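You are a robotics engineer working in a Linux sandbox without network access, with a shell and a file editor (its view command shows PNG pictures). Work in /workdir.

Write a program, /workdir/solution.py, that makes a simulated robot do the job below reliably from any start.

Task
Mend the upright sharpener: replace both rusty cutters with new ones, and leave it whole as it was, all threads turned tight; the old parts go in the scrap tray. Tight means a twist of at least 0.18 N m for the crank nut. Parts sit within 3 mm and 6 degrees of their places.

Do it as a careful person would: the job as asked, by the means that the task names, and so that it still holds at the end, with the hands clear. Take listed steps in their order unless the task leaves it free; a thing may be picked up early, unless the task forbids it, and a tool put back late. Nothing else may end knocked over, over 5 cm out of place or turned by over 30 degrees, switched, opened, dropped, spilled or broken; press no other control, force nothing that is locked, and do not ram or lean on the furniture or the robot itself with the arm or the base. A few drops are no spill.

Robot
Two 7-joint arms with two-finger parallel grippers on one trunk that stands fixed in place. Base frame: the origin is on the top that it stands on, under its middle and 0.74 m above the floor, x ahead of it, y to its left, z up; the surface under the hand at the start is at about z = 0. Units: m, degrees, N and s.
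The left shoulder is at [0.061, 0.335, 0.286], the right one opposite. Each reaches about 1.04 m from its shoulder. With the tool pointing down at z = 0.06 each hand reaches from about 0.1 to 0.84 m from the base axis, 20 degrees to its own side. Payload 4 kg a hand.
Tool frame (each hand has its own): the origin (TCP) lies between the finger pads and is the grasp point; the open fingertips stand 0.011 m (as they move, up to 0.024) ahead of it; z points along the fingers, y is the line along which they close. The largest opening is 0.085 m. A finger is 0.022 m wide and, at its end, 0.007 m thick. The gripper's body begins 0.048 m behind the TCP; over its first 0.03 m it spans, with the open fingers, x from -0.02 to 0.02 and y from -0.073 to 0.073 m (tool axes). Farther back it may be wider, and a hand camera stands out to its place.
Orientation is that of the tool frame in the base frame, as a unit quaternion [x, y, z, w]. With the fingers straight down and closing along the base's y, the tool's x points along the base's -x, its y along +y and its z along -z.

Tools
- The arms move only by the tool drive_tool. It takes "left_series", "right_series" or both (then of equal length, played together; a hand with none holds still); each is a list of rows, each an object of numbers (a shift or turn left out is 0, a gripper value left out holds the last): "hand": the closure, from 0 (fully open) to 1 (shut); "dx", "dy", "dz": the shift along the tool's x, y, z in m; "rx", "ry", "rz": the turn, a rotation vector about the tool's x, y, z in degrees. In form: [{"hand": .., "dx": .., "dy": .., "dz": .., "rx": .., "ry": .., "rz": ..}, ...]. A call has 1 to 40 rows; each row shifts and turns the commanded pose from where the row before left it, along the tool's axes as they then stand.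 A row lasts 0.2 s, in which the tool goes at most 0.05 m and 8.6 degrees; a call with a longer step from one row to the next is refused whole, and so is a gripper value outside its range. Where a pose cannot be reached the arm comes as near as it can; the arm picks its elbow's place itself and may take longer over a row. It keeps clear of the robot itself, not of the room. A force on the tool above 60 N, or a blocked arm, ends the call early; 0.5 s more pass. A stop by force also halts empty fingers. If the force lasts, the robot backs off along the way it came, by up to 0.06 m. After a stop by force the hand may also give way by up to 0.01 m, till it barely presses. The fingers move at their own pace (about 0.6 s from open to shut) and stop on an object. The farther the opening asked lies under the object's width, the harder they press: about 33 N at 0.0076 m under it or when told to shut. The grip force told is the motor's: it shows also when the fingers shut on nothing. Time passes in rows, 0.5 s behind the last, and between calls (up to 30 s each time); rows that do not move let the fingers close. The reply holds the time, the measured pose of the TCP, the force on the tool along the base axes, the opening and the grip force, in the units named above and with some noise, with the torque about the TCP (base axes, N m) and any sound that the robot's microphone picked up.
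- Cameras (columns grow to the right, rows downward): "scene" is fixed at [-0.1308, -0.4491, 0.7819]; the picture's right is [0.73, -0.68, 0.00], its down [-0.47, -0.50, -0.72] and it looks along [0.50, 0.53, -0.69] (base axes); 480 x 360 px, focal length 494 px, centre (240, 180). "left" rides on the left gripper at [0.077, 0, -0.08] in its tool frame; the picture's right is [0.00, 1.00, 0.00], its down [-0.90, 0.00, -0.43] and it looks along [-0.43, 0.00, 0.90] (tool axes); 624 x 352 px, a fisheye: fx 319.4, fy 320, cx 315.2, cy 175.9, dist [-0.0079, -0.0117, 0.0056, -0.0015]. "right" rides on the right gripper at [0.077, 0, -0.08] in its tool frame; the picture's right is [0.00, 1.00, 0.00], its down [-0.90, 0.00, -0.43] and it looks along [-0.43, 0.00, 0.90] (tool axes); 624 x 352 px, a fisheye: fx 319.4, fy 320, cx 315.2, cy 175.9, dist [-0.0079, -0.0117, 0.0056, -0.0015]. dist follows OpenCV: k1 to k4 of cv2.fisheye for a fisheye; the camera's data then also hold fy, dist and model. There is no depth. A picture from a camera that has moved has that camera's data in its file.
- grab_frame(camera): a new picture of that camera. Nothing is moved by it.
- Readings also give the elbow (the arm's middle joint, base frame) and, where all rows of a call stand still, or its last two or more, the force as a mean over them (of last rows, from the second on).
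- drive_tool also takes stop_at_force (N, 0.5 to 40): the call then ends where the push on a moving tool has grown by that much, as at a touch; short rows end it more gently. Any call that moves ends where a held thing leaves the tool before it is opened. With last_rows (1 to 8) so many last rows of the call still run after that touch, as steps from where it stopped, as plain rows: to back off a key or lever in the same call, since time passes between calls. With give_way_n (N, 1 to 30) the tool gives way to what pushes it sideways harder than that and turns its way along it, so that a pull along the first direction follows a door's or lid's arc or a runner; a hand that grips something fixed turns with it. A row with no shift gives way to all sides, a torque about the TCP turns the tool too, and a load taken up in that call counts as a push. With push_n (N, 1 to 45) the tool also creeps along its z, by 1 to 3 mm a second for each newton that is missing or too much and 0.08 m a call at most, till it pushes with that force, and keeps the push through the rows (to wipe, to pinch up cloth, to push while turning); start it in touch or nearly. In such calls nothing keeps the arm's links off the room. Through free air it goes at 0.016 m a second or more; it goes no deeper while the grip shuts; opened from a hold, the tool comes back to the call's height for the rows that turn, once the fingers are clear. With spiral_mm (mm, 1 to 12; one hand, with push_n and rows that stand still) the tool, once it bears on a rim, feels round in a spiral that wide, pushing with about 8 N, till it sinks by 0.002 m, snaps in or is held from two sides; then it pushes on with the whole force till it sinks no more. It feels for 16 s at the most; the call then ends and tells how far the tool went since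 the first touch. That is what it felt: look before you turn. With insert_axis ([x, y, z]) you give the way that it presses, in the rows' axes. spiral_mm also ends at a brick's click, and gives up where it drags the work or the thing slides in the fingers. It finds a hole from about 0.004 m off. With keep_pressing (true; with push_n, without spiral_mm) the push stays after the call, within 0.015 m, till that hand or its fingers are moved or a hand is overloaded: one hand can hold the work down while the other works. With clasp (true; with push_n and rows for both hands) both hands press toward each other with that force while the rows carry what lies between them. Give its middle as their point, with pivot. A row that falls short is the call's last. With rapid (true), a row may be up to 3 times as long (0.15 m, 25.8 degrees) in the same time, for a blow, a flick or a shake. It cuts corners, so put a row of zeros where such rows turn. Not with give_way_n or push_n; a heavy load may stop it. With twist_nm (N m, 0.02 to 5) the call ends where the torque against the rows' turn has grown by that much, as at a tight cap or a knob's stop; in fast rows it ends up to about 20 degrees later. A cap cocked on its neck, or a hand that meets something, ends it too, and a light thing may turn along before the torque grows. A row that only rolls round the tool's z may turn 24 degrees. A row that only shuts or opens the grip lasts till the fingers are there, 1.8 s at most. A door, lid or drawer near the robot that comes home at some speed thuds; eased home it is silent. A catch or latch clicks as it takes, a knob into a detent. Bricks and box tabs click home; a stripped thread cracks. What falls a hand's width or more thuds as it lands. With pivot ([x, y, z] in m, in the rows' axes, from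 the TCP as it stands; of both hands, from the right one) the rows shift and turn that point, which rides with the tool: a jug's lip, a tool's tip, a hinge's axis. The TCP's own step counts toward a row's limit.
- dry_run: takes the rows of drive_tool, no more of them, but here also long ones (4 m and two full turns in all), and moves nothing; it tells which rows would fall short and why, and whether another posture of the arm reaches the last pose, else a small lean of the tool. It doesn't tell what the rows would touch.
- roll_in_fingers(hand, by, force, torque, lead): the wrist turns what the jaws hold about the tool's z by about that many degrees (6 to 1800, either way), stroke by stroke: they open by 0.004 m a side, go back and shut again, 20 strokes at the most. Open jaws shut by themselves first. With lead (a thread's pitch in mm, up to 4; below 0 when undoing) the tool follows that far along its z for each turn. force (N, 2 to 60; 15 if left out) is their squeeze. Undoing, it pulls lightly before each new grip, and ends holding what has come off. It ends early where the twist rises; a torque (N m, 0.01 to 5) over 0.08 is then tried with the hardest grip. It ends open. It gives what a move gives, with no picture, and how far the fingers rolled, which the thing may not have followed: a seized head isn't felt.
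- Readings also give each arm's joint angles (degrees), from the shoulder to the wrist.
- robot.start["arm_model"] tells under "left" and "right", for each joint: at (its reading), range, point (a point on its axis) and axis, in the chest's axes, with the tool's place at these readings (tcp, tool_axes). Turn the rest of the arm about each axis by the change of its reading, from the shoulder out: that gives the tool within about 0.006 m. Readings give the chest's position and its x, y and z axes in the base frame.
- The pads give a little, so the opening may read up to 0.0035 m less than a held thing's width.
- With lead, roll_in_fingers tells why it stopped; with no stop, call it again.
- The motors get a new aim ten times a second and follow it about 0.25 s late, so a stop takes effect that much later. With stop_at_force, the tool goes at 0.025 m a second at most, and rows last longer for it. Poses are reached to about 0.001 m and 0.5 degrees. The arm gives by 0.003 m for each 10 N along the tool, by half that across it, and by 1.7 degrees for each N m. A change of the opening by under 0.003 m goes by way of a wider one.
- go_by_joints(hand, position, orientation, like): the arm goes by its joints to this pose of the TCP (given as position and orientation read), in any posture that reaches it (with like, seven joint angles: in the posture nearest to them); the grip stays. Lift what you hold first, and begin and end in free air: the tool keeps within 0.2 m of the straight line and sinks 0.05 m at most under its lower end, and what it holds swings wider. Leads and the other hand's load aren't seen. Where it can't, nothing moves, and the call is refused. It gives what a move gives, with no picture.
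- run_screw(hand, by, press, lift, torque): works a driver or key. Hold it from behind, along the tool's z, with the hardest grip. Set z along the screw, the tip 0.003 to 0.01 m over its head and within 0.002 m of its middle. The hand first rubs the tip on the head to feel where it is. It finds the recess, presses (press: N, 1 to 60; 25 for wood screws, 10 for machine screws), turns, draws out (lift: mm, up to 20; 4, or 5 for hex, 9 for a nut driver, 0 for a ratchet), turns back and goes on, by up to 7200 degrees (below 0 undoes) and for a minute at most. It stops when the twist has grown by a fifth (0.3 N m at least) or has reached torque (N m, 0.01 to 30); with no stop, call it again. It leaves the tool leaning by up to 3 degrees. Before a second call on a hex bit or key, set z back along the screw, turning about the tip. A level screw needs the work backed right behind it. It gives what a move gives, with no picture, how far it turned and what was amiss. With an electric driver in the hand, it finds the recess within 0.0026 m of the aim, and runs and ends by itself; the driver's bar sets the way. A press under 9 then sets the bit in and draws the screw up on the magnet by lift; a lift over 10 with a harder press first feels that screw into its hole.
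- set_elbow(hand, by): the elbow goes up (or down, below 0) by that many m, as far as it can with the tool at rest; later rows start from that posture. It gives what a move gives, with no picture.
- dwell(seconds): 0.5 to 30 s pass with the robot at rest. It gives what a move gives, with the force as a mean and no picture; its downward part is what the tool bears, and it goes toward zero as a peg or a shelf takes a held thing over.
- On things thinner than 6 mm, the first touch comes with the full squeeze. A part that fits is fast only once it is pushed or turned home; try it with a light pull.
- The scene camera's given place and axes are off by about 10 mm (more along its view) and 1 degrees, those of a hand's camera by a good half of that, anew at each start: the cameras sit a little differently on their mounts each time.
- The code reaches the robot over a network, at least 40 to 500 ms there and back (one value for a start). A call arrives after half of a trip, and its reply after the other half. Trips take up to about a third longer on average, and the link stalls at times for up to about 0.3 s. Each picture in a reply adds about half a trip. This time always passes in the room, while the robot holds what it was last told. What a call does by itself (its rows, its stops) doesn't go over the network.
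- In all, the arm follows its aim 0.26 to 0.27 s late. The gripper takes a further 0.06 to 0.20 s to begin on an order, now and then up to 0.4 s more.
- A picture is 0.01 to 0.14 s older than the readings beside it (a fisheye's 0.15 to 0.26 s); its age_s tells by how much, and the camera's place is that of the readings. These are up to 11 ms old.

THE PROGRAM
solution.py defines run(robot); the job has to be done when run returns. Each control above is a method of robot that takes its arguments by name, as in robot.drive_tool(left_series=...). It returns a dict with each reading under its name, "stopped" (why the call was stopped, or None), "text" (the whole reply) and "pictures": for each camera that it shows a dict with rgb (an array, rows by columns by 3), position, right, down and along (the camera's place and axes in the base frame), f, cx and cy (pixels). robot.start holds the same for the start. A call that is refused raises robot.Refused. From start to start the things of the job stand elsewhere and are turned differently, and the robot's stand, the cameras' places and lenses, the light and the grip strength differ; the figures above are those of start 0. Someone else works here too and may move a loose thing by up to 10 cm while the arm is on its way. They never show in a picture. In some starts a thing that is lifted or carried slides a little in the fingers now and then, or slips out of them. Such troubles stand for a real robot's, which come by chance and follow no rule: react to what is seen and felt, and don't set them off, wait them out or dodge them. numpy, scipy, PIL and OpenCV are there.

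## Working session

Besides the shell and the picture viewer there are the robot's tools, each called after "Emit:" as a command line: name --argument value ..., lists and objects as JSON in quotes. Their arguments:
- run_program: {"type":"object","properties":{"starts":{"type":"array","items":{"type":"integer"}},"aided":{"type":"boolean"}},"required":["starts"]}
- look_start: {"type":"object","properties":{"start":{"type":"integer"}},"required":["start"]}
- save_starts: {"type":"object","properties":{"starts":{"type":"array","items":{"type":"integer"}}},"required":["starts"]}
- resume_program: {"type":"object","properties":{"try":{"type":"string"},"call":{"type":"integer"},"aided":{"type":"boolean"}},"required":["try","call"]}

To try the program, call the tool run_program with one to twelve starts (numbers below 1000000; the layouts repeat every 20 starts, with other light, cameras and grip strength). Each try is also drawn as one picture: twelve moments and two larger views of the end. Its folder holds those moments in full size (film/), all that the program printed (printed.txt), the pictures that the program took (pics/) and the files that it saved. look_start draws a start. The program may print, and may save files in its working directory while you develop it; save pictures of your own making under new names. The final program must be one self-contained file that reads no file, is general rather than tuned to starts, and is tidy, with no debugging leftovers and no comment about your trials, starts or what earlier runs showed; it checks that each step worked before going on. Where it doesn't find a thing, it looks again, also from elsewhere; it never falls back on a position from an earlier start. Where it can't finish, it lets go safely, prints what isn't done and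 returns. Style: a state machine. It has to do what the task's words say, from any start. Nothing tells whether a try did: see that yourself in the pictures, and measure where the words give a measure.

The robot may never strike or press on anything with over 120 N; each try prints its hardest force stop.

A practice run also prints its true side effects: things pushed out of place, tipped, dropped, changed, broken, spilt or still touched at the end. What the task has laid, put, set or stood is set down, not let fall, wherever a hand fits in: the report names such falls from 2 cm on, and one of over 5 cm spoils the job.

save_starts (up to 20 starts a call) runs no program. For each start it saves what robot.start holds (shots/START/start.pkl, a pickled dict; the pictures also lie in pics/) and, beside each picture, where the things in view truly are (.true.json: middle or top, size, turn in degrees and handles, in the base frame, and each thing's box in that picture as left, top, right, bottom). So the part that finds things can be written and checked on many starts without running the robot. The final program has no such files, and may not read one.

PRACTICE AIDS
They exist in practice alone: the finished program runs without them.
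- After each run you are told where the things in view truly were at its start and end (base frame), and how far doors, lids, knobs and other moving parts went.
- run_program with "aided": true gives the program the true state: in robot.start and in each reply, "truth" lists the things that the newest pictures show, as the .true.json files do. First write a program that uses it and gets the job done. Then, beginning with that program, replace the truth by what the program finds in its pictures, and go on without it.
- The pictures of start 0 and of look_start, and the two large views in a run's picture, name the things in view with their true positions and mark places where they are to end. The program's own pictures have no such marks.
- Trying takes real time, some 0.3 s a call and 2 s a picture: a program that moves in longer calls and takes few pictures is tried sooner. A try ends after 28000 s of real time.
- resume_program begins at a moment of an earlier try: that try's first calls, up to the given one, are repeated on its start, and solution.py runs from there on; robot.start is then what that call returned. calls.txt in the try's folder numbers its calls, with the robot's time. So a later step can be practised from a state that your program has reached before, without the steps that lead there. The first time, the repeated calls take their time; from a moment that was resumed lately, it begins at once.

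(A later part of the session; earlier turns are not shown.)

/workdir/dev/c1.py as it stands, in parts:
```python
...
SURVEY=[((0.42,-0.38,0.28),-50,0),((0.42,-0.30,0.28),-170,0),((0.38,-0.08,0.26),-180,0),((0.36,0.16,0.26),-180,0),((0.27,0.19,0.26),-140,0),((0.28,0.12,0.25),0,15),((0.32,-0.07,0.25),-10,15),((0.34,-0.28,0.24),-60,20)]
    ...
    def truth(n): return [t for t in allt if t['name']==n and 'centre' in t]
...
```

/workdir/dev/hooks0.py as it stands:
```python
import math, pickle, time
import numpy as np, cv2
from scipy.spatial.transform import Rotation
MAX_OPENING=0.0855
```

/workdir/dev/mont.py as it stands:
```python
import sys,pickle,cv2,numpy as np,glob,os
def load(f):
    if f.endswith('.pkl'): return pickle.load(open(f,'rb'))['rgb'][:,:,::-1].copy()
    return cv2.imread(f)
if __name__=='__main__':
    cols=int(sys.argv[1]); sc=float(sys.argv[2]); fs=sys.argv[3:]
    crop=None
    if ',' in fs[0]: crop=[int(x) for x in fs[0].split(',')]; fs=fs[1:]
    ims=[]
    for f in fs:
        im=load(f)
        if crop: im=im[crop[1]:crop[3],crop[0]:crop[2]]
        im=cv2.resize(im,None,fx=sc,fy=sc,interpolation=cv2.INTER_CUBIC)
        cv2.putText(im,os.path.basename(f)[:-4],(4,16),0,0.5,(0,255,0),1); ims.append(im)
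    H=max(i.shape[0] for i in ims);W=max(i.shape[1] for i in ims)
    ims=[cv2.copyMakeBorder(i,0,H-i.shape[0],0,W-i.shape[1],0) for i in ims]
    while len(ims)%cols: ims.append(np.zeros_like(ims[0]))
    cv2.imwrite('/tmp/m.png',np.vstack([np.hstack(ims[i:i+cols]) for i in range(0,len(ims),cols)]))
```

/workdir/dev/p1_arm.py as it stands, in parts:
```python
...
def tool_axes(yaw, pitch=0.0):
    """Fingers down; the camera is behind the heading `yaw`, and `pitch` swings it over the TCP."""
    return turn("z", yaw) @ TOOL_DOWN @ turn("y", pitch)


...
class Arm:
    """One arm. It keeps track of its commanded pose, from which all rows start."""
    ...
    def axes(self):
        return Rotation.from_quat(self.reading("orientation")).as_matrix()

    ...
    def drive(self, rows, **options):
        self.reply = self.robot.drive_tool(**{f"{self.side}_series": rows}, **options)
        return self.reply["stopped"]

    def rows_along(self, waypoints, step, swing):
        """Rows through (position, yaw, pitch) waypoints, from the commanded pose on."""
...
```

View /tmp/m.png

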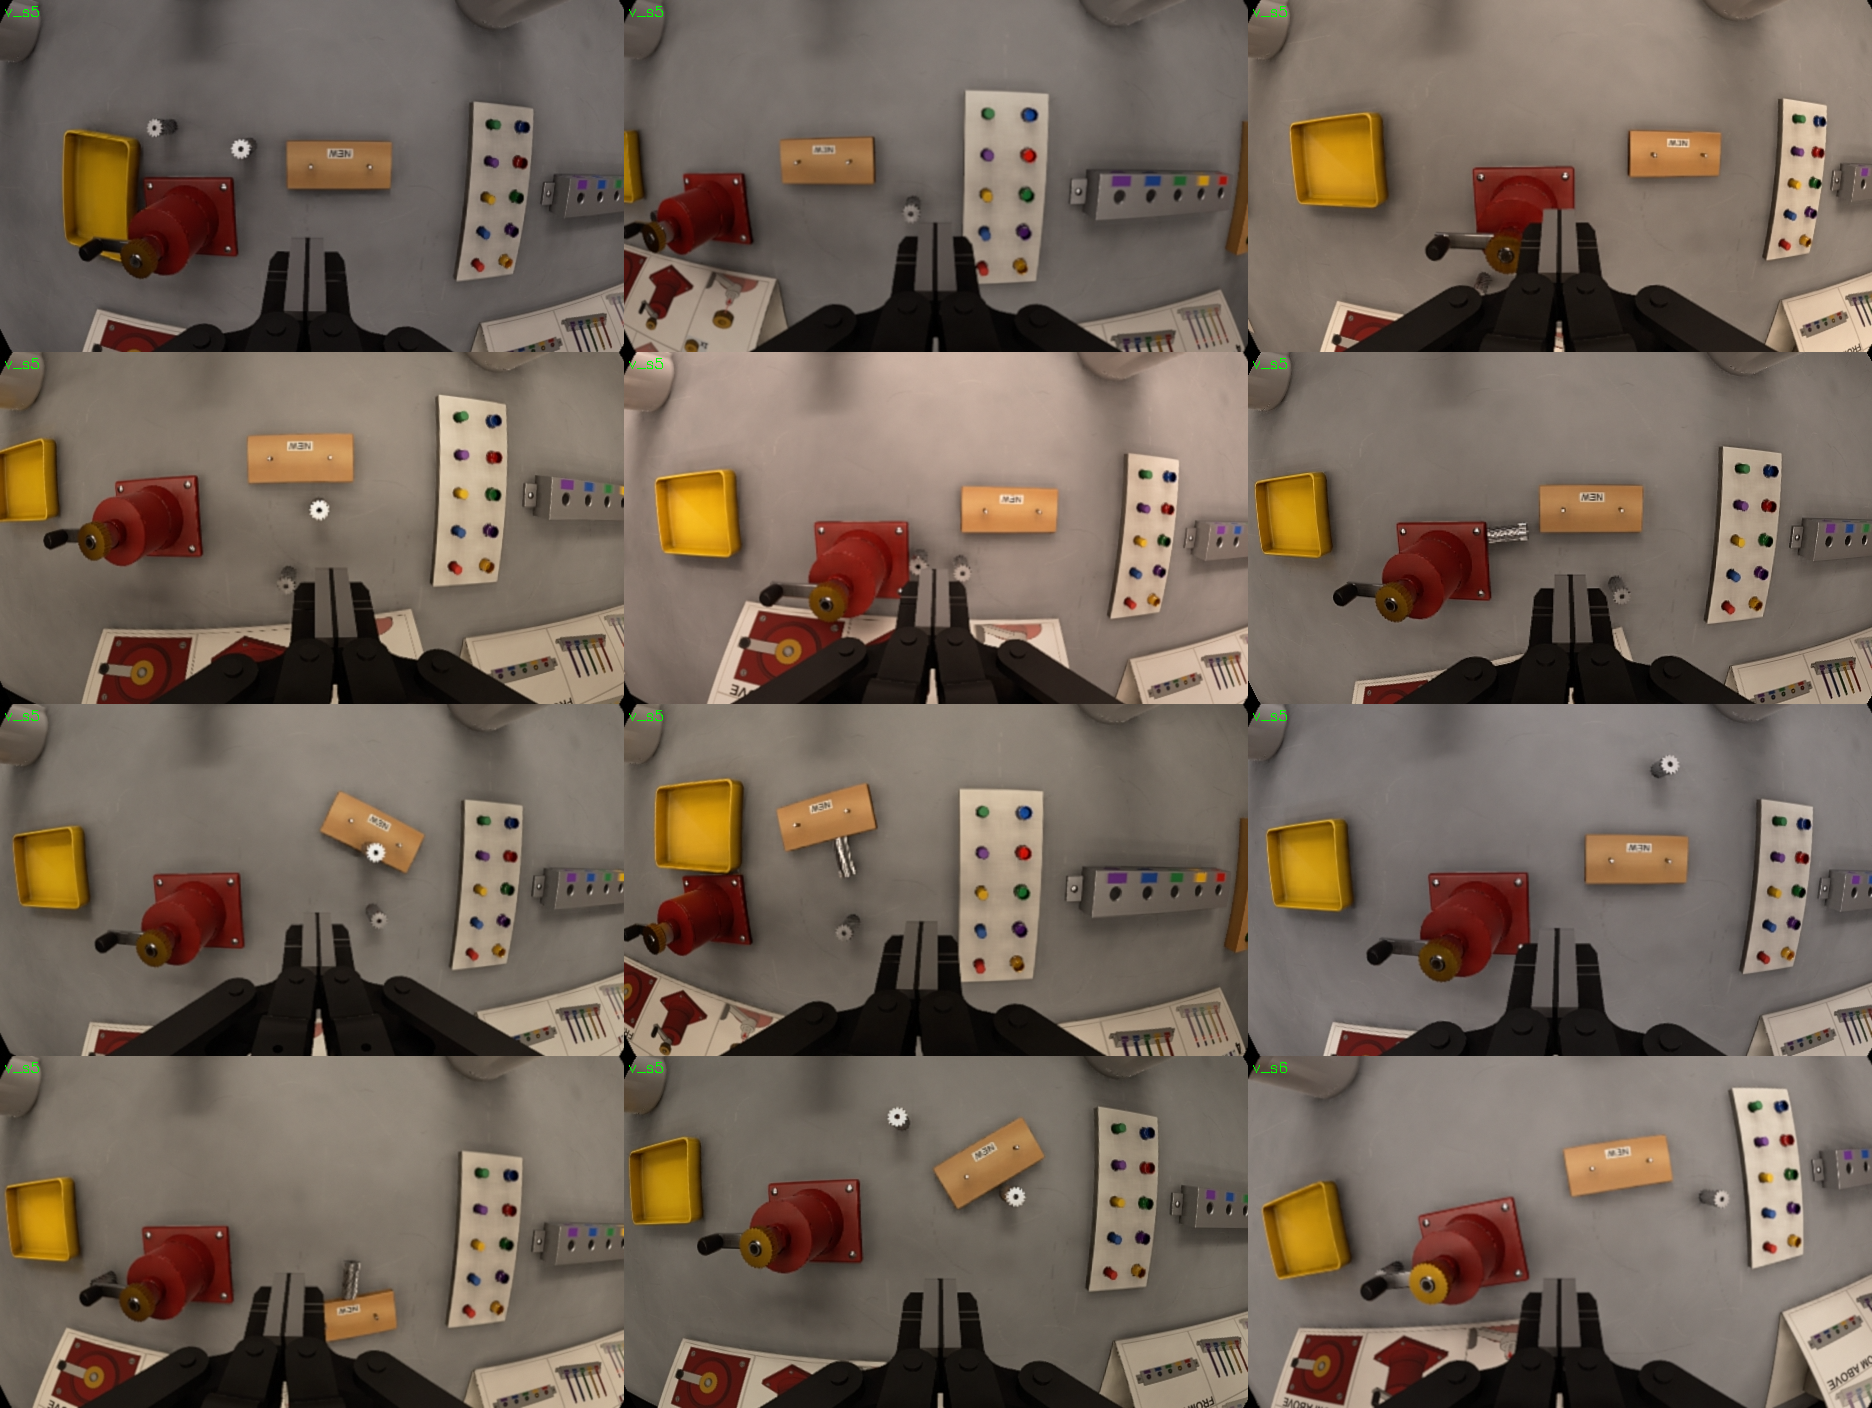

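```bash
cd /workdir && cat > /tmp/t.py <<'E'
exec(open('dev/hooks0.py').read()+open('dev/p1_arm.py').read()+open('dev/c1.py').read())
import glob
np.set_printoptions(precision=1,suppress=True,linewidth=200)
for d in ['015_start8','015_start0','015_start17','014_start9','015_start12']:
    print(d)
    for i,(p,yaw,pitch) in enumerate(SURVEY):
        v=pickle.load(open(f'runs/{d}/v_s{i}.pkl','rb'))
        print('  ',i,(v['tcp']-p)*1000,np.round(Rotation.from_matrix(v['R']@tool_axes(yaw,pitch).T).as_rotvec(degrees=True),2).tolist(), np.round(1000*v['R'].T@(np.array(v['position'])-v['tcp']),1))
E
python3 /tmp/t.py
```

```text
015_start8
   0 [-0.8 -0.2 -1.4] [0.2, 0.16, -0.05] [ 76.6  -0.2 -79. ]
   1 [ 1.   0.6 -1.3] [-0.01, 0.11, -0.02] [ 76.9   0.5 -79.2]
   2 [-1.4 -3.4 -2.5] [0.0, -0.11, -0.11] [ 77.2   0.3 -78.8]
   3 [0.7 3.5 4.9] [0.23, 0.34, -0.23] [ 76.9   0.4 -79.3]
   4 [ 1.4  0.  -2.1] [-0.25, 0.03, 0.24] [ 76.6   0.3 -79.1]
   5 [-0.2 -0.3 -1.7] [0.13, -0.05, 0.1] [ 76.5  -0.3 -79.1]
   6 [ 3.5 -1.2 -4.2] [-0.24, 0.13, 0.2] [ 76.7  -0.5 -79.1]
   7 [-0.3 -1.8  3.9] [-0.21, 0.07, -0.02] [ 76.3   0.1 -79.2]
015_start0
   0 [ 0.4 -0.9 -0.3] [0.05, 0.1, -0.16] [ 76.6   0.3 -79.3]
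   1 [ 0.3 -0.8  1. ] [-0.13, 0.22, -0.13] [ 77.1  -0.2 -79.2]
   2 [ 0.4  1.  -0.7] [0.0, 0.0, -0.0] [ 77.3   0.1 -79.2]
   3 [ 0.4 -0.7 -1.5] [0.0, 0.0, -0.0] [ 77.5   0.  -79.2]
   4 [ 0.4 -1.1 -0.5] [0.0, 0.0, -0.38] [ 77.2  -0.1 -79.1]
   5 [-0.1  0.6 -0.3] [0.23, 0.06, -0.03] [ 76.6   0.4 -79.1]
   6 [-0.4  1.4  1.1] [-0.25, 0.01, 0.2] [ 76.3   0.1 -79.3]
   7 [ 0.1  1.6 -1.4] [-0.19, 0.06, 0.07] [ 76.7   0.5 -79.4]
015_start17
   0 [-1.8  0.6  0.1] [0.35, 0.21, -0.05] [ 76.8   0.4 -79.1]
   1 [ 0.6  0.7 -0.8] [-0.02, 0.23, 0.21] [ 77.4   0.4 -79.1]
   2 [ 0.5 -0.1  0.6] [0.0, -0.34, -0.0] [ 77.7   0.1 -78.7]
   3 [-0.2  0.2  0.1] [0.23, -0.11, -0.11] [ 77.4  -0.3 -78.9]
   4 [-0.7 -0.8  0. ] [0.11, 0.04, -0.01] [ 77.4   0.1 -79. ]
   5 [1.  0.  0.4] [0.33, 0.06, -0.16] [ 76.2   0.1 -79.2]
   6 [ 0.  -0.6  1.5] [0.06, -0.01, -0.07] [ 76.3   0.4 -79.2]
   7 [-1.  -0.1 -0.1] [-0.06, 0.14, -0.18] [ 76.2   0.4 -79.2]
014_start9
   0 [0.7 1.3 0.3] [0.01, -0.26, 0.46] [ 76.8   0.3 -79.5]
   1 [0.5 0.8 0.1] [-0.11, -0.01, 0.21] [ 77.   -0.4 -79.2]
   2 [ 0.3  0.  -1.7] [-0.11, -0.34, 0.23] [ 77.1  -0.6 -79.4]
   3 [-0.9  1.   0.3] [-0.11, -0.34, 0.23] [ 77.4  -0.3 -79.1]
   4 [-1.4 -0.4 -0.6] [0.08, -0.22, -0.12] [ 77.3  -0.1 -78.9]
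   5 [-0.8  0.1 -1.1] [-0.1, -0.07, 0.13] [ 76.9   0.5 -79.1]
   6 [-2.   0.5  0.1] [-0.06, -0.12, -0.06] [ 76.4   0.5 -79.3]
   7 [-0.3  0.   0.1] [0.06, 0.04, 0.05] [ 77.    0.4 -79.4]
015_start12
   0 [ 0.2  0.5 -0.6] [-0.21, 0.1, -0.05] [ 76.9  -0.2 -79.2]
   1 [-0.9 -0.3  0.8] [-0.24, 0.09, 0.1] [ 76.4   0.1 -79.3]
   2 [ 0.5 -1.5  0.4] [-0.23, -0.11, 0.23] [ 76.5   0.1 -79.3]
   3 [ 0.   1.6 -1.8] [-0.11, 0.11, -0.23] [ 76.4   0.1 -79.3]
   4 [ 0.  -1.8 -1.7] [-0.15, 0.07, -0.23] [ 76.7  -0.3 -79. ]
   5 [ 0.8 -1.1 -1.4] [-0.03, 0.06, -0.23] [ 77.5  -0.2 -79. ]
   6 [ 0.1 -0.1 -1.9] [0.05, -0.13, -0.07] [ 76.9  -0.  -79.6]
   7 [-1.8 -0.3  1.6] [0.08, -0.1, -0.07] [ 76.7  -0.4 -78.7]
```

```bash
cd /workdir && cat > dev/c3.py <<'E'
np.set_printoptions(precision=1,suppress=True,linewidth=200)
def run(robot):
    A=Arm(robot,'right'); L=Arm(robot,'left')
    def joints(B,p,yaw,like):
        B.reply=robot.go_by_joints(hand=B.side,position=p,orientation=list(Rotation.from_matrix(tool_axes(yaw)).as_quat()),like=like); B.yaw=yaw; B.aim=np.array(p); B.aim_axes=tool_axes(yaw); B.pitch=0
    log=open('log.txt','w')
    def show(tag): print(tag,(A.position-A.aim)*1000,np.round(Rotation.from_matrix(A.axes@A.aim_axes.T).as_rotvec(degrees=True),2).tolist(),file=log,flush=True)
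    def go(tag,p,yaw,step=0.045):
        rows=A.rows_along([(np.array(p),yaw,0)],step,8.3); A.drive(rows); A.aim=np.array(p); A.yaw=yaw; A.aim_axes=tool_axes(yaw); show(tag)
    joints(L,[0.40,0.58,0.35],125,[-35,20,0,85,0,75,90])
    joints(A,[0.44,-0.32,0.35],-85,[5,15,0,95,0,70,90]); show('gbj')
    P=np.array([0.3,-0.05,0.19])
    for k in range(2):
        for d in ([0.08,0,0],[-0.08,0,0],[0,0.15,0],[0,-0.15,0],[0,0,0.08]):
            go('  out',P+d,-90); go('back %s'%d,P,-90)
    for k in range(3): A.drive([{}]); show('still')
    for k in range(4): go('x+1',A.aim+[0.001,0,0],-90)
    for k in range(4): go('x-1',A.aim-[0.001,0,0],-90)
    for k in range(4): go('y+1',A.aim+[0,0.001,0],-90)
    for k in range(4): go('y-1',A.aim-[0,0.001,0],-90)
    for k in range(2):
        go('up',P+[0,0,0.04],-90); go('slow down',P,-90,0.005)
    for y in (-180,-270,-180,-90,0,-90): go('yaw %d'%y,P,y)
E
cat dev/hooks0.py dev/p1_arm.py dev/c3.py > solution.py
```

```text
(no output)
```

Emit:
run_program --starts '[8,12]' --aided true

```text
start 8: the program ran to its end; ended at 101 s after 51 calls; force stops 0; side effects: none; picture: runs/016_start8/film.png
truly, at the start (base frame, m): new cutter middle [0.318, 0.096, 0.021], turned -136.0 degrees; new cutter middle [0.34, -0.273, 0.021], turned 105.0 degrees; bell housing middle [0.33, -0.17, 0.068], turned -90.0 degrees; crank middle [0.33, -0.197, 0.118], turned -90.0 degrees; crank nut middle [0.33, -0.17, 0.123], turned -90.0 degrees; scrap tray top [0.27, -0.415, 0.004], turned -90.0 degrees; leaflet middle [0.512, -0.299, 0.133], turned -92.0 degrees; eraser plug middle [0.389, 0.173, 0.019], turned -90.0 degrees; eraser plug middle [0.347, 0.173, 0.019], turned -90.0 degrees; cutter board middle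 [0.27, 0.0, 0.012], turned -90.0 degrees; ferrule middle [0.389, 0.217, 0.017], turned -90.0 degrees; scrap tray middle [0.27, -0.415, 0.015], turned -90.0 degrees; eraser plug middle [0.305, 0.173, 0.019], turned -90.0 degrees; ferrule middle [0.347, 0.217, 0.017], turned -90.0 degrees
truly, at the end (base frame, m): new cutter middle [0.318, 0.096, 0.021], turned -136.0 degrees; new cutter middle [0.34, -0.273, 0.021], turned 105.0 degrees; bell housing middle [0.33, -0.17, 0.068], turned -90.0 degrees; crank middle [0.33, -0.197, 0.118], turned -90.0 degrees; crank nut middle [0.33, -0.17, 0.123], turned -90.0 degrees; scrap tray top [0.27, -0.415, 0.004], turned -90.0 degrees; cutter board middle [0.27, 0.0, 0.012], turned -90.0 degrees; jumbo pencil middle [0.389, 0.64, 0.077], turned -40.0 degrees; eraser plug middle [0.305, 0.173, 0.019], turned -90.0 degrees; eraser plug middle [0.263, 0.173, 0.019], turned -90.0 degrees; eraser plug middle [0.347, 0.173, 0.019], turned -90.0 degrees; eraser plug middle [0.221, 0.173, 0.019], turned -90.0 degrees; eraser plug middle [0.389, 0.173, 0.019], turned -90.0 degrees; tip board middle [0.305, 0.195, 0.006], turned -90.0 degrees; ferrule middle [0.305, 0.217, 0.017], turned -90.0 degrees; ferrule middle [0.263, 0.217, 0.017], turned -90.0 degrees

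start 12: the program ran to its end; ended at 80 s after 51 calls; force stops 0; side effects: none; picture: runs/016_start12/film.png
truly, at the start (base frame, m): new cutter middle [0.325, 0.099, 0.021], turned 21.0 degrees; new cutter middle [0.332, 0.145, 0.021], turned -29.0 degrees; bell housing middle [0.33, 0.03, 0.068], turned -90.0 degrees; crank middle [0.33, 0.003, 0.118], turned -90.0 degrees; crank nut middle [0.33, 0.03, 0.123], turned -90.0 degrees; scrap tray top [0.27, -0.215, 0.004], turned -90.0 degrees; leaflet middle [0.498, 0.06, 0.133], turned -92.0 degrees; scrap tray middle [0.27, -0.215, 0.015], turned -90.0 degrees; cutter board middle [0.27, 0.2, 0.012], turned -90.0 degrees
truly, at the end (base frame, m): new cutter middle [0.325, 0.099, 0.021], turned 21.0 degrees; new cutter middle [0.332, 0.145, 0.021], turned -29.0 degrees; bell housing middle [0.33, 0.03, 0.068], turned -90.0 degrees; crank middle [0.33, 0.003, 0.118], turned -90.0 degrees; crank nut middle [0.33, 0.03, 0.123], turned -90.0 degrees; scrap tray top [0.27, -0.215, 0.004], turned -90.0 degrees; leaflet middle [0.498, 0.06, 0.133], turned -92.0 degrees; scrap tray middle [0.27, -0.215, 0.015], turned -90.0 degrees; cutter board middle [0.27, 0.2, 0.012], turned -90.0 degrees; leaflet middle [0.589, 0.62, 0.133], turned -90.0 degrees; ferrule middle [0.389, 0.417, 0.017], turned -90.0 degrees; ferrule middle [0.347, 0.417, 0.017], turned -90.0 degrees; jumbo pencil middle [0.389, 0.84, 0.077], turned -40.0 degrees; jumbo pencil middle [0.347, 0.84, 0.077], turned -90.0 degrees; ferrule middle [0.305, 0.417, 0.017], turned -90.0 degrees; jumbo pencil middle [0.305, 0.84, 0.077], turned 10.0 degrees
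```

```bash
cd /workdir && paste runs/016_start8/log.txt runs/016_start12/log.txt | column -t -s$'\t'
```

```text
bash: column: command not found
```

```bash
cd /workdir && paste runs/016_start8/log.txt runs/016_start12/log.txt
```

```text
gbj [ 0.2 -0.3 -0.6] [-0.25, 0.07, -0.06]	gbj [-0.2 -0.4  0.1] [0.32, 0.01, 0.19]
  out [ 4.2  0.5 -1.4] [0.24, -0.08, 0.16]	  out [-0.6 -0.6  3.9] [0.0, 0.0, -0.0]
back [0.08, 0, 0] [-0.2 -0.8 -0.4] [0.24, -0.41, 0.16]	back [0.08, 0, 0] [-0.7 -1.8  0.2] [-0.16, -0.0, -0.0]
  out [ 1.6  1.  -3.1] [0.08, -0.08, 0.16]	  out [ 1.1 -1.5 -0.5] [-0.08, -0.24, -0.0]
back [-0.08, 0, 0] [ 3.2  1.7 -1.3] [0.16, -0.16, 0.16]	back [-0.08, 0, 0] [ 0.  -0.8  0.2] [-0.08, 0.08, -0.0]
  out [ 0.6 -0.3 -0.9] [0.0, 0.0, -0.0]	  out [ 1.5 -0.8  1.3] [0.0, 0.0, -0.0]
back [0, 0.15, 0] [-0.2 -1.4 -1.4] [0.0, 0.0, 0.16]	back [0, 0.15, 0] [ 0.6 -0.6  0. ] [0.0, 0.0, -0.0]
  out [-2.2 -1.5  0. ] [0.24, -0.08, -0.0]	  out [0.4 0.2 0.5] [0.24, -0.08, -0.0]
back [0, -0.15, 0] [-1.9 -0.3 -0.2] [0.0, 0.0, -0.0]	back [0, -0.15, 0] [ 0.8 -2.3  1.3] [0.0, 0.0, -0.0]
  out [ 0.2 -1.1  1.5] [0.0, 0.0, -0.0]	  out [-0.4 -0.7 -1.7] [-0.16, -0.0, -0.0]
back [0, 0, 0.08] [ 0.   1.8 -1.5] [0.08, 0.08, 0.08]	back [0, 0, 0.08] [0.4 0.5 0. ] [-0.16, -0.0, -0.0]
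  out [-0.8  1.2  0.2] [0.0, 0.0, 0.08]	  out [-1.6  2.3  0.7] [0.0, 0.0, -0.0]
back [0.08, 0, 0] [-1.1  0.7  1.5] [0.0, 0.0, 0.08]	back [0.08, 0, 0] [0.2 1.4 0.1] [0.0, 0.0, -0.0]
  out [0.1 1.2 3.2] [0.0, -0.16, 0.16]	  out [ 1.3  0.5 -0.9] [-0.08, -0.24, -0.0]
back [-0.08, 0, 0] [-2.   0.7  2.2] [0.0, 0.0, 0.16]	back [-0.08, 0, 0] [ 0.5 -0.9  0.7] [0.0, -0.16, -0.0]
  out [0.  0.5 1.4] [0.0, 0.0, -0.0]	  out [-1.3 -1.5  0.2] [0.0, 0.0, -0.0]
back [0, 0.15, 0] [-1.1  0.6  1.7] [0.0, 0.0, -0.0]	back [0, 0.15, 0] [-1.9 -1.3  2.1] [0.0, 0.0, -0.0]
  out [2.3 1.5 0. ] [0.32, 0.0, -0.0]	  out [-0.6  0.1 -0.6] [0.24, -0.08, -0.0]
back [0, -0.15, 0] [-0.2  0.2 -0.9] [0.0, 0.0, -0.0]	back [0, -0.15, 0] [ 0.  -3.1  0.9] [0.0, 0.0, -0.0]
  out [ 1.2 -1.1  1.6] [0.08, -0.08, -0.0]	  out [-0.4 -1.9 -0.1] [0.0, 0.0, -0.0]
back [0, 0, 0.08] [ 4.2 -1.2  2.8] [-0.0, 0.16, 0.16]	back [0, 0, 0.08] [ 2.2 -2.8 -0.8] [-0.24, 0.08, 0.08]
still [ 4.2 -1.5  3. ] [0.0, 0.0, -0.0]	still [ 2.2 -2.9 -0.6] [0.0, 0.0, -0.0]
still [ 4.2 -1.6  3. ] [0.0, 0.0, -0.0]	still [ 2.2 -2.8 -0.6] [0.0, 0.0, -0.0]
still [ 4.2 -1.6  3. ] [0.0, 0.0, -0.0]	still [ 2.2 -2.8 -0.7] [0.0, 0.0, -0.0]
x+1 [ 3.2 -1.2  1.5] [0.0, 0.0, 0.16]	x+1 [ 0.8 -1.8 -0.8] [0.0, 0.0, -0.0]
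x+1 [ 3.  -0.6  1.2] [0.0, 0.0, -0.0]	x+1 [ 1.1 -1.7 -0.5] [0.0, 0.0, -0.0]
x+1 [ 1.5 -0.4  0.2] [0.0, 0.0, 0.16]	x+1 [ 1.  -1.5 -0.8] [0.0, 0.0, -0.0]
x+1 [1.3 0.1 0.2] [0.0, 0.0, -0.0]	x+1 [-0.1 -1.5 -0.9] [0.0, 0.0, -0.0]
x-1 [0.8 0.2 0.3] [0.0, 0.0, 0.16]	x-1 [-0.3 -0.4  0.4] [0.0, -0.16, -0.0]
x-1 [ 0.7  0.3 -0.7] [0.0, 0.0, 0.16]	x-1 [ 0.7 -0.6  0.2] [0.0, 0.0, -0.0]
x-1 [ 0.7 -0.5 -0.9] [0.0, 0.0, -0.0]	x-1 [ 0.  -0.2  0.2] [0.0, 0.0, -0.0]
x-1 [ 0.2 -0.4 -0.7] [0.0, 0.0, 0.16]	x-1 [ 0.1 -0.5 -0.3] [0.0, 0.0, -0.0]
y+1 [ 1.2 -0.5 -0.8] [0.0, 0.0, 0.16]	y+1 [-0.2 -0.6 -0.2] [0.0, 0.0, -0.0]
y+1 [ 1.2 -0.2  0.1] [0.0, 0.0, 0.16]	y+1 [-0.6 -0.5 -0.4] [0.0, 0.0, -0.0]
y+1 [0.9 0.5 1.1] [0.0, 0.0, 0.16]	y+1 [ 0.4 -0.2 -0.4] [-0.16, -0.0, -0.0]
y+1 [-0.1  0.   1. ] [0.0, 0.0, 0.16]	y+1 [ 0.  -0.3 -0.5] [0.0, 0.0, -0.0]
y-1 [ 1.   0.3 -0.1] [0.0, 0.0, -0.0]	y-1 [ 0.   0.6 -0.6] [0.0, 0.0, -0.0]
y-1 [ 0.6 -0.3  1.1] [0.16, 0.0, -0.0]	y-1 [ 0.2  0.2 -0.2] [0.0, 0.0, -0.0]
y-1 [ 0.4 -1.1  0.7] [0.0, 0.0, -0.0]	y-1 [-0.6 -0.3 -0.3] [0.0, 0.0, -0.0]
y-1 [ 0.4  0.  -0.4] [0.0, 0.0, 0.16]	y-1 [ 0.8  0.1 -0.2] [0.0, 0.0, -0.0]
up [-1.2  0.1  0.3] [0.08, -0.08, -0.0]	up [ 0.5  1.1 -0.7] [0.0, -0.16, -0.0]
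slow down [ 0.1 -0.2 -0.1] [0.0, 0.0, 0.16]	slow down [-0.5 -0.4 -0.3] [-0.16, -0.0, -0.0]
up [-0.7 -0.3  2.5] [0.08, -0.08, -0.0]	up [-1.6 -0.2  0. ] [0.08, -0.08, -0.0]
slow down [-0.2 -1.   0.3] [0.0, 0.0, 0.16]	slow down [-0.2  0.   1. ] [-0.16, -0.0, -0.0]
yaw -180 [ 0.5 -0.4  0.6] [-0.0, 0.11, -0.0]	yaw -180 [ 0.1 -0.3 -0.5] [0.23, 0.0, -0.0]
yaw -270 [-0.4 -0.4 -0.2] [0.08, 0.08, -0.0]	yaw -270 [-0.8  0.2  0.2] [0.0, -0.16, -0.08]
yaw -180 [0.1 0.3 0. ] [0.0, -0.11, 0.23]	yaw -180 [ 0.   0.7 -0.1] [-0.23, -0.11, 0.34]
yaw -90 [-0.4 -0.2 -0.1] [0.16, 0.0, -0.0]	yaw -90 [ 0.6  0.1 -0.4] [0.16, 0.0, 0.16]
yaw 0 [ 0.5 -0.8 -0.2] [0.0, 0.11, 0.11]	yaw 0 [ 0.8  0.3 -0.2] [0.11, 0.0, 0.34]
yaw -90 [0.7 0.5 0.6] [0.08, 0.24, -0.16]	yaw -90 [ 0.7 -0.1 -0.7] [0.16, 0.0, -0.16]
```

```bash
cd /workdir
python3 dev/mont.py 4 0.75 runs/015_start8/v_s*.pkl runs/015_start12/v_s*.pkl
```

```text
(no output)
```

View /tmp/m.png

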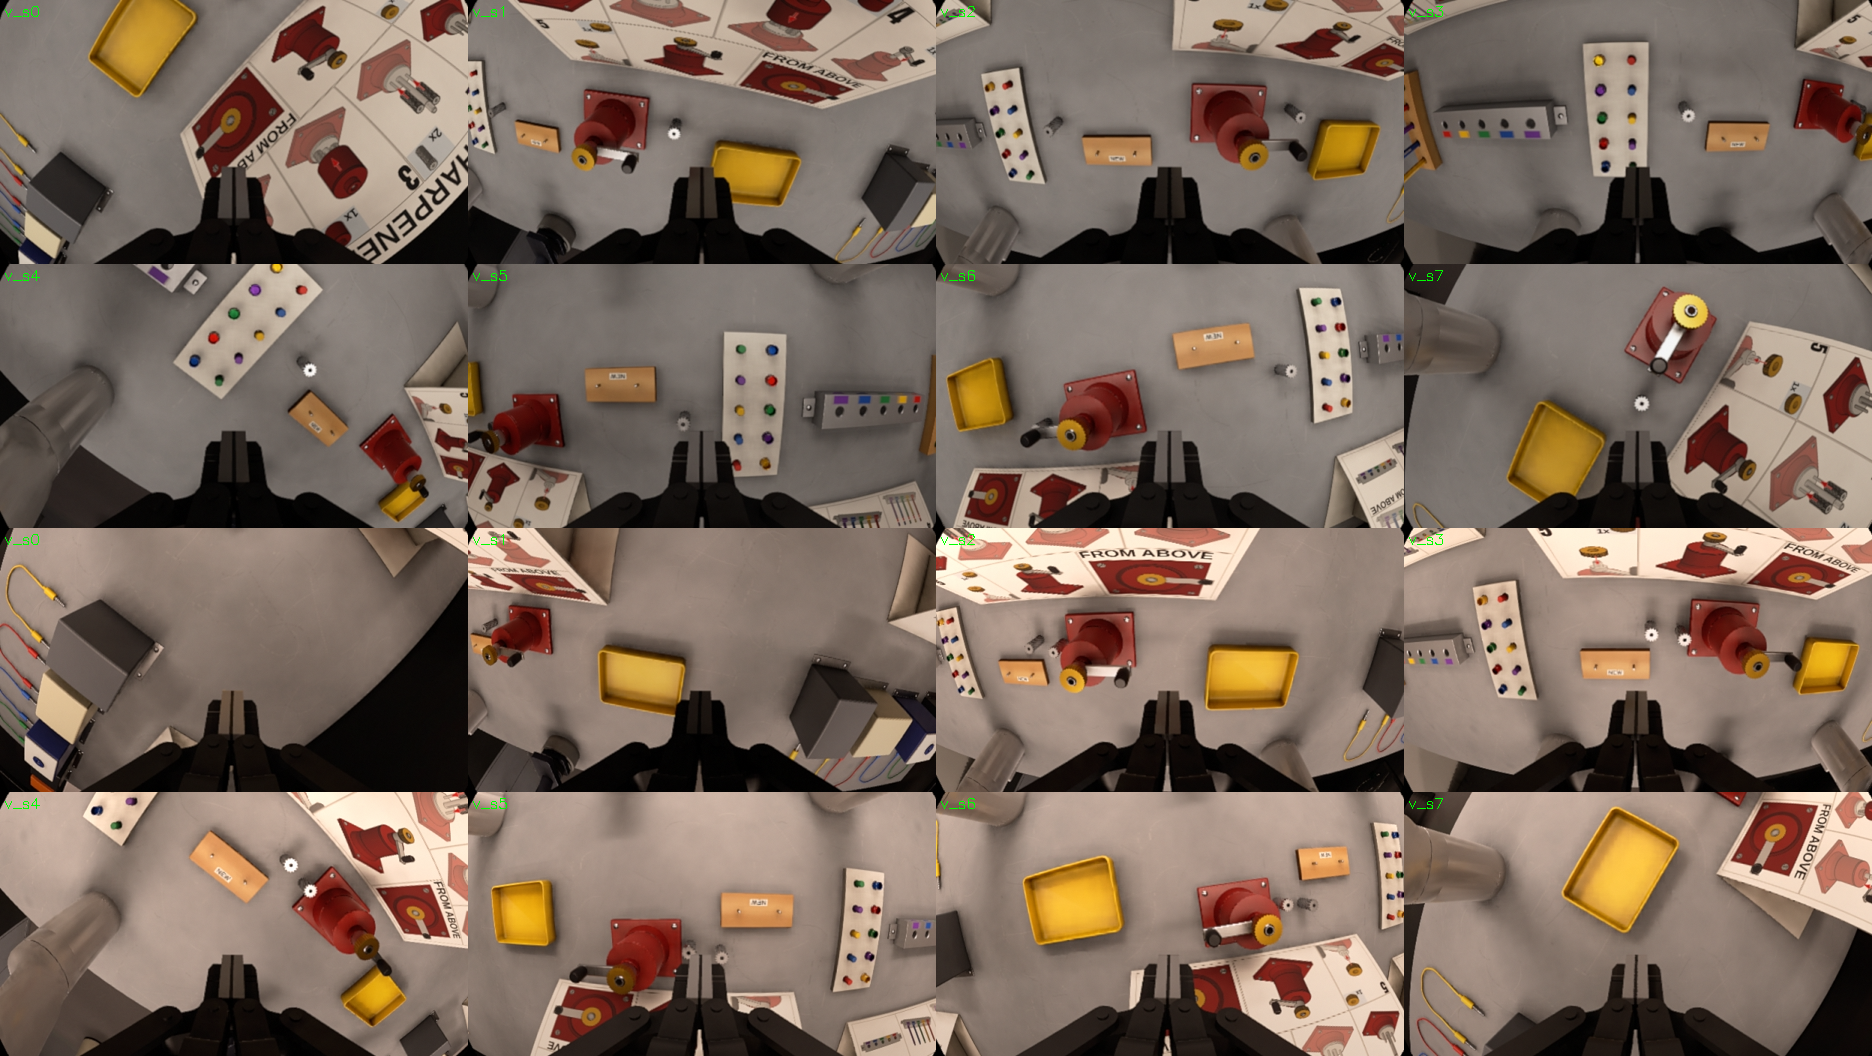

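```bash
cd /workdir && python3 dev/mont.py 3 2.0 160,40,460,300 runs/015_start{0,8,10}/v_c2.pkl runs/015_start{11,12,14}/v_c4.pkl; ls runs/002_start0/*.pkl runs/005_start0/*.pkl runs/006_start0/*.pkl runs/007_start0/*.pkl | tr '\n' ' '
```

```text
runs/002_start0/v_a.pkl runs/002_start0/v_b.pkl runs/002_start0/v_c.pkl runs/002_start0/v_d.pkl runs/002_start0/v_e.pkl runs/002_start0/v_f.pkl runs/002_start0/v_g.pkl runs/002_start0/v_h.pkl runs/002_start0/v_i.pkl runs/002_start0/v_j.pkl runs/005_start0/v_bell0.pkl runs/005_start0/v_bell_grip.pkl runs/005_start0/v_bell_lift.pkl runs/005_start0/v_bell_side.pkl runs/005_start0/v_bell_table.pkl runs/005_start0/v_bell_up.pkl runs/005_start0/v_crank0.pkl runs/005_start0/v_crank90.pkl runs/005_start0/v_crank_down.pkl runs/005_start0/v_crank_grip.pkl runs/005_start0/v_crank_lift.pkl runs/005_start0/v_crank_table.pkl runs/005_start0/v_crank_top.pkl runs/005_start0/v_in0.pkl runs/005_start0/v_in90.pkl runs/005_start0/v_in_side.pkl runs/005_start0/v_in_top.pkl runs/005_start0/v_nut_held.pkl runs/005_start0/v_nut_table.pkl runs/006_start0/v_bell0.pkl runs/006_start0/v_bell_grip.pkl runs/006_start0/v_bell_lift.pkl runs/006_start0/v_bell_side.pkl runs/006_start0/v_bell_table.pkl runs/006_start0/v_bell_up.pkl runs/006_start0/v_crank_down.pkl runs/006_start0/v_crank_table.pkl runs/006_start0/v_in0.pkl runs/006_start0/v_in90.pkl runs/006_start0/v_in_side.pkl runs/006_start0/v_in_top.pkl runs/007_start0/v_in0.pkl runs/007_start0/v_in_side.pkl runs/007_start0/v_in_top.pkl runs/007_start0/v_new_held.pkl runs/007_start0/v_new_in.pkl runs/007_start0/v_new_over.pkl runs/007_start0/v_old0.pkl runs/007_start0/v_old1.pkl runs/007_start0/v_old_up0.pkl runs/007_start0/v_old_up1.pkl 
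```

View /tmp/m.png

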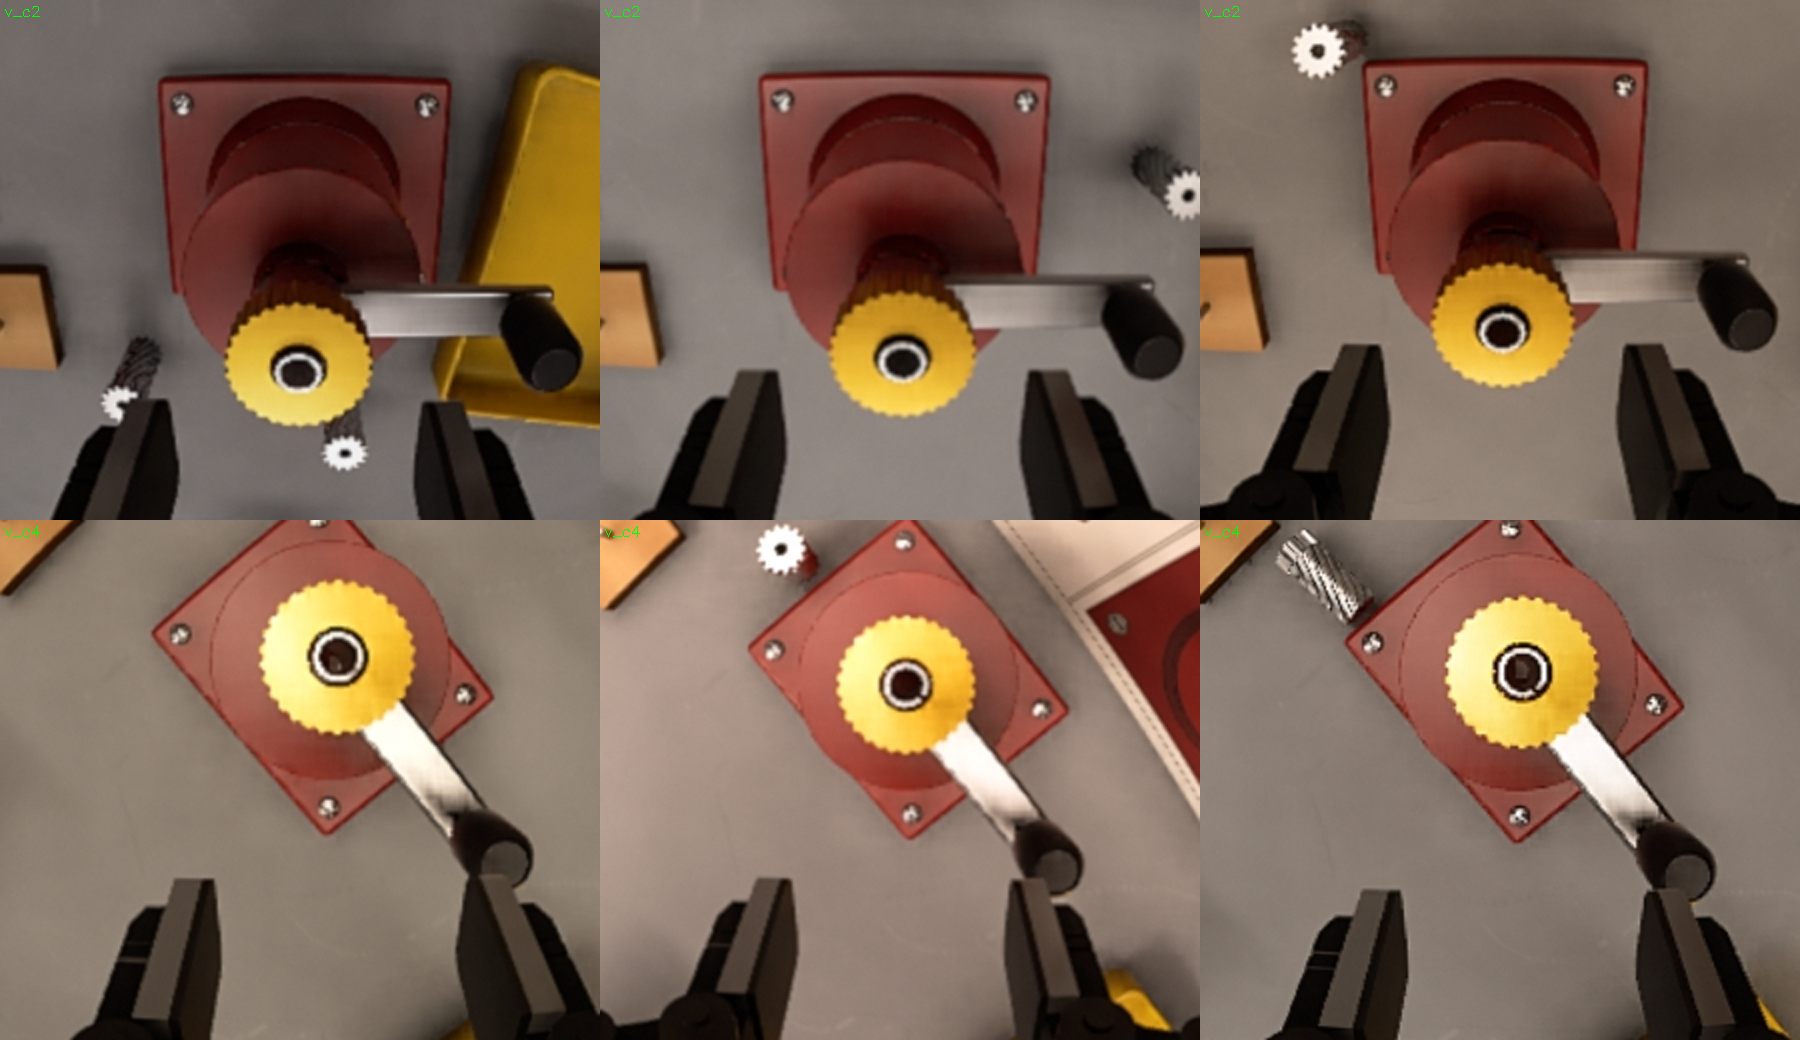

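```bash
cd /workdir && cat > dev/p2_picture.py <<'E'
# ---------------------------------------------------------------- pictures

HIDDEN, TABLE, GREY, BLACK, RED, BROWN, YELLOW, OTHER = range(8)


def disc(radius):
    return cv2.getStructuringElement(cv2.MORPH_ELLIPSE, (2 * radius + 1, 2 * radius + 1))


def blur(image, sigma):
    return cv2.GaussianBlur(image, (0, 0), sigma)


def gradient(image, sigma):
    """The image gradient as complex numbers."""
    smooth = blur(image, sigma)
    return (cv2.Sobel(smooth, cv2.CV_32F, 1, 0) + 1j * cv2.Sobel(smooth, cv2.CV_32F, 0, 1)) / 8


def blobs(mask):
    """Each connected region of the mask, as a mask, the largest first."""
    _, index, stats, _ = cv2.connectedComponentsWithStats(mask.astype(np.uint8), connectivity=4)
    for i in np.argsort(-stats[1:, cv2.CC_STAT_AREA]) + 1:
        yield index == i


class Picture:
    """A fisheye picture of the hand camera, with each pixel's material and its edges.

    `mount` is shared by all pictures and corrects the camera's stated pose: a shift, then a
    rotation vector, both in the camera's axes.
    """

    def __init__(self, shot, opening, mount):
        self.shot, self.mount = shot, mount
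        self.stated_axes = Rotation.from_matrix(np.array([shot["right"], shot["down"], shot["along"]]).T).as_matrix()
        self.rgb = np.asarray(shot["rgb"], np.float32)
        self.shade = np.log(self.rgb + 12)
        self.visible = self.clear_of_fingers(opening)
        self.material = self.sort_materials()
        self.edge_maps = {}

    @property
    def position(self):
        return self.shot["position"] + self.stated_axes @ self.mount[:3]

    @property
    def axes(self):
        return self.stated_axes @ Rotation.from_rotvec(self.mount[3:]).as_matrix()

    def project(self, points):
        """Pixels of base-frame points, as column + 1j * row."""
        x, y, z = np.moveaxis((points - self.position) @ self.axes, -1, 0)
        radius = np.hypot(x, y) + 1e-9
        angle = np.arctan2(radius, z)
        scale = angle * np.polyval([*self.shot["dist"][::-1], 1.0], np.minimum(angle, 1.3) ** 2) / radius
        return self.shot["cx"] + self.shot["f"] * x * scale + 1j * (self.shot["cy"] + self.shot["fy"] * y * scale)

    def sample(self, image, pixels):
        """The nearest values of an image; zero outside it."""
        column, row = np.rint(pixels.real).astype(int), np.rint(pixels.imag).astype(int)
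        height, width = image.shape
        inside = (column >= 0) & (column < width) & (row >= 0) & (row < height)
        return image[np.clip(row, 0, height - 1), np.clip(column, 0, width - 1)] * inside

    def material_at(self, points):
        return self.sample(self.material, self.project(points))

    def clear_of_fingers(self, opening):
        row, column = np.indices(self.rgb.shape[:2])
        side = np.abs(column - self.shot["cx"])
        pad = opening * 1250
        fingers = (row > 203 + pad * 0.12) & (side > pad - 20 - 0.1 * (row - 203)) & (side < pad + 45 + 0.4 * (row - 203))
        links = (row > 262 + 0.4 * np.maximum(side - pad - 105, 0)) & (side > pad - 20)
        return ~(fingers | links | (row > 330) | (np.hypot(side, row - self.shot["cy"]) > 330))

    def sort_materials(self):
        colour = blur(self.rgb, 0.8) + 4
        rough = blur(np.abs(gradient(self.shade.mean(axis=2), 0.9)), 0.8)
        smooth = self.visible & (rough < 0.011)
        dull = (colour.min(axis=2) > 0.6 * colour.max(axis=2)) & (colour.max(axis=2) > 50)
        widest = next(blobs(cv2.erode((smooth & dull).astype(np.uint8), disc(3))), self.visible)
        colour /= np.median(colour[widest], axis=0)
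        hue, saturation, value = cv2.split(cv2.cvtColor(colour, cv2.COLOR_RGB2HSV))
        material = np.full(hue.shape, OTHER, np.uint8)
        material[saturation < 0.24] = GREY
        material[(saturation >= 0.24) & ((hue < 13) | (hue > 340))] = RED
        material[(saturation >= 0.24) & (hue >= 13) & (hue < 36)] = BROWN
        material[(saturation >= 0.24) & (hue >= 36) & (hue < 70)] = YELLOW
        material[(saturation < 0.4) & (value < 0.33)] = BLACK
        plain = smooth & (saturation < 0.14) & (value > 0.4) & (value < 1.5)
        for region in blobs(cv2.morphologyEx(plain.astype(np.uint8), cv2.MORPH_OPEN, disc(2))):
            if region.sum() < 500:
                break
            if np.median(value[region]) < 1.15:
                material[region] = TABLE
        return material * self.visible
E
cat > dev/lib.py <<'E'
import glob,os,sys
exec(''.join(open('/workdir/dev/'+f).read()+'\n' for f in ['hooks0.py','p1_arm.py','p2_picture.py','p3_shapes.py','p4_bench.py'] if os.path.exists('/workdir/dev/'+f)))
np.set_printoptions(precision=4,suppress=True,linewidth=200)
SETS=sorted(glob.glob('/workdir/runs/014_start*')+glob.glob('/workdir/runs/015_start*'),key=lambda d:int(d.split('start')[1]))
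def load(f,mount=None):
    v=pickle.load(open(f,'rb')); p=Picture(v,v['width'],np.zeros(6) if mount is None else mount); p.name=os.path.basename(f)[2:-4]; return p
def loadset(d,pat,mount): return [load(f,mount) for f in sorted(glob.glob(f'{d}/v_{pat}.pkl'))]
def truths(d,name):
    return list({tuple(t['centre']):t for t in pickle.load(open(d+'/truth.pkl','rb')) if t['name']==name and 'centre' in t}.values())
PAL=np.array([[0,0,90],[120,160,120],[255,255,255],[0,0,0],[255,0,0],[150,80,20],[255,255,0],[255,0,255]],np.uint8)
def sheet(ims,cols,sc=1.0):
    ims=[cv2.resize(np.ascontiguousarray(i.astype(np.uint8)[:,:,::-1]),None,fx=sc,fy=sc,interpolation=cv2.INTER_AREA if sc<1 else cv2.INTER_CUBIC) for i in ims]
    H=max(i.shape[0] for i in ims);W=max(i.shape[1] for i in ims)
    ims=[cv2.copyMakeBorder(i,0,H-i.shape[0]+2,0,W-i.shape[1]+2,0) for i in ims]
    while len(ims)%cols: ims.append(np.zeros_like(ims[0]))
    cv2.imwrite('/tmp/m.png',np.vstack([np.hstack(ims[i:i+cols]) for i in range(0,len(ims),cols)]))
E
cat > /tmp/t.py <<'E'
exec(open('/workdir/dev/lib.py').read())
ims=[]
for f in ['015_start8/v_s0','015_start12/v_s2','015_start10/v_s5','014_start9/v_s6','015_start14/v_c4','015_start0/v_c0','015_start17/v_n0a','006_start0/v_bell_side','007_start0/v_in_side','006_start0/v_bell0']:
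    t=time.time(); p=load(f'/workdir/runs/{f}.pkl'); print(time.time()-t,p.shot['width'])
    ims+=[p.rgb*(0.6+0.4*p.visible[...,None]),PAL[p.material]]
sheet(ims,4,0.75)
E
python3 /tmp/t.py
```

```text
0.07700562477111816 0.0
0.06730151176452637 0.0001
0.0689690113067627 0.0
0.06777596473693848 0.0
0.06270599365234375 0.0455
0.06627130508422852 0.0455
0.06840896606445312 0.0354
0.06731390953063965 0.0846
0.06939220428466797 0.0344
0.06902480125427246 0.0846
```

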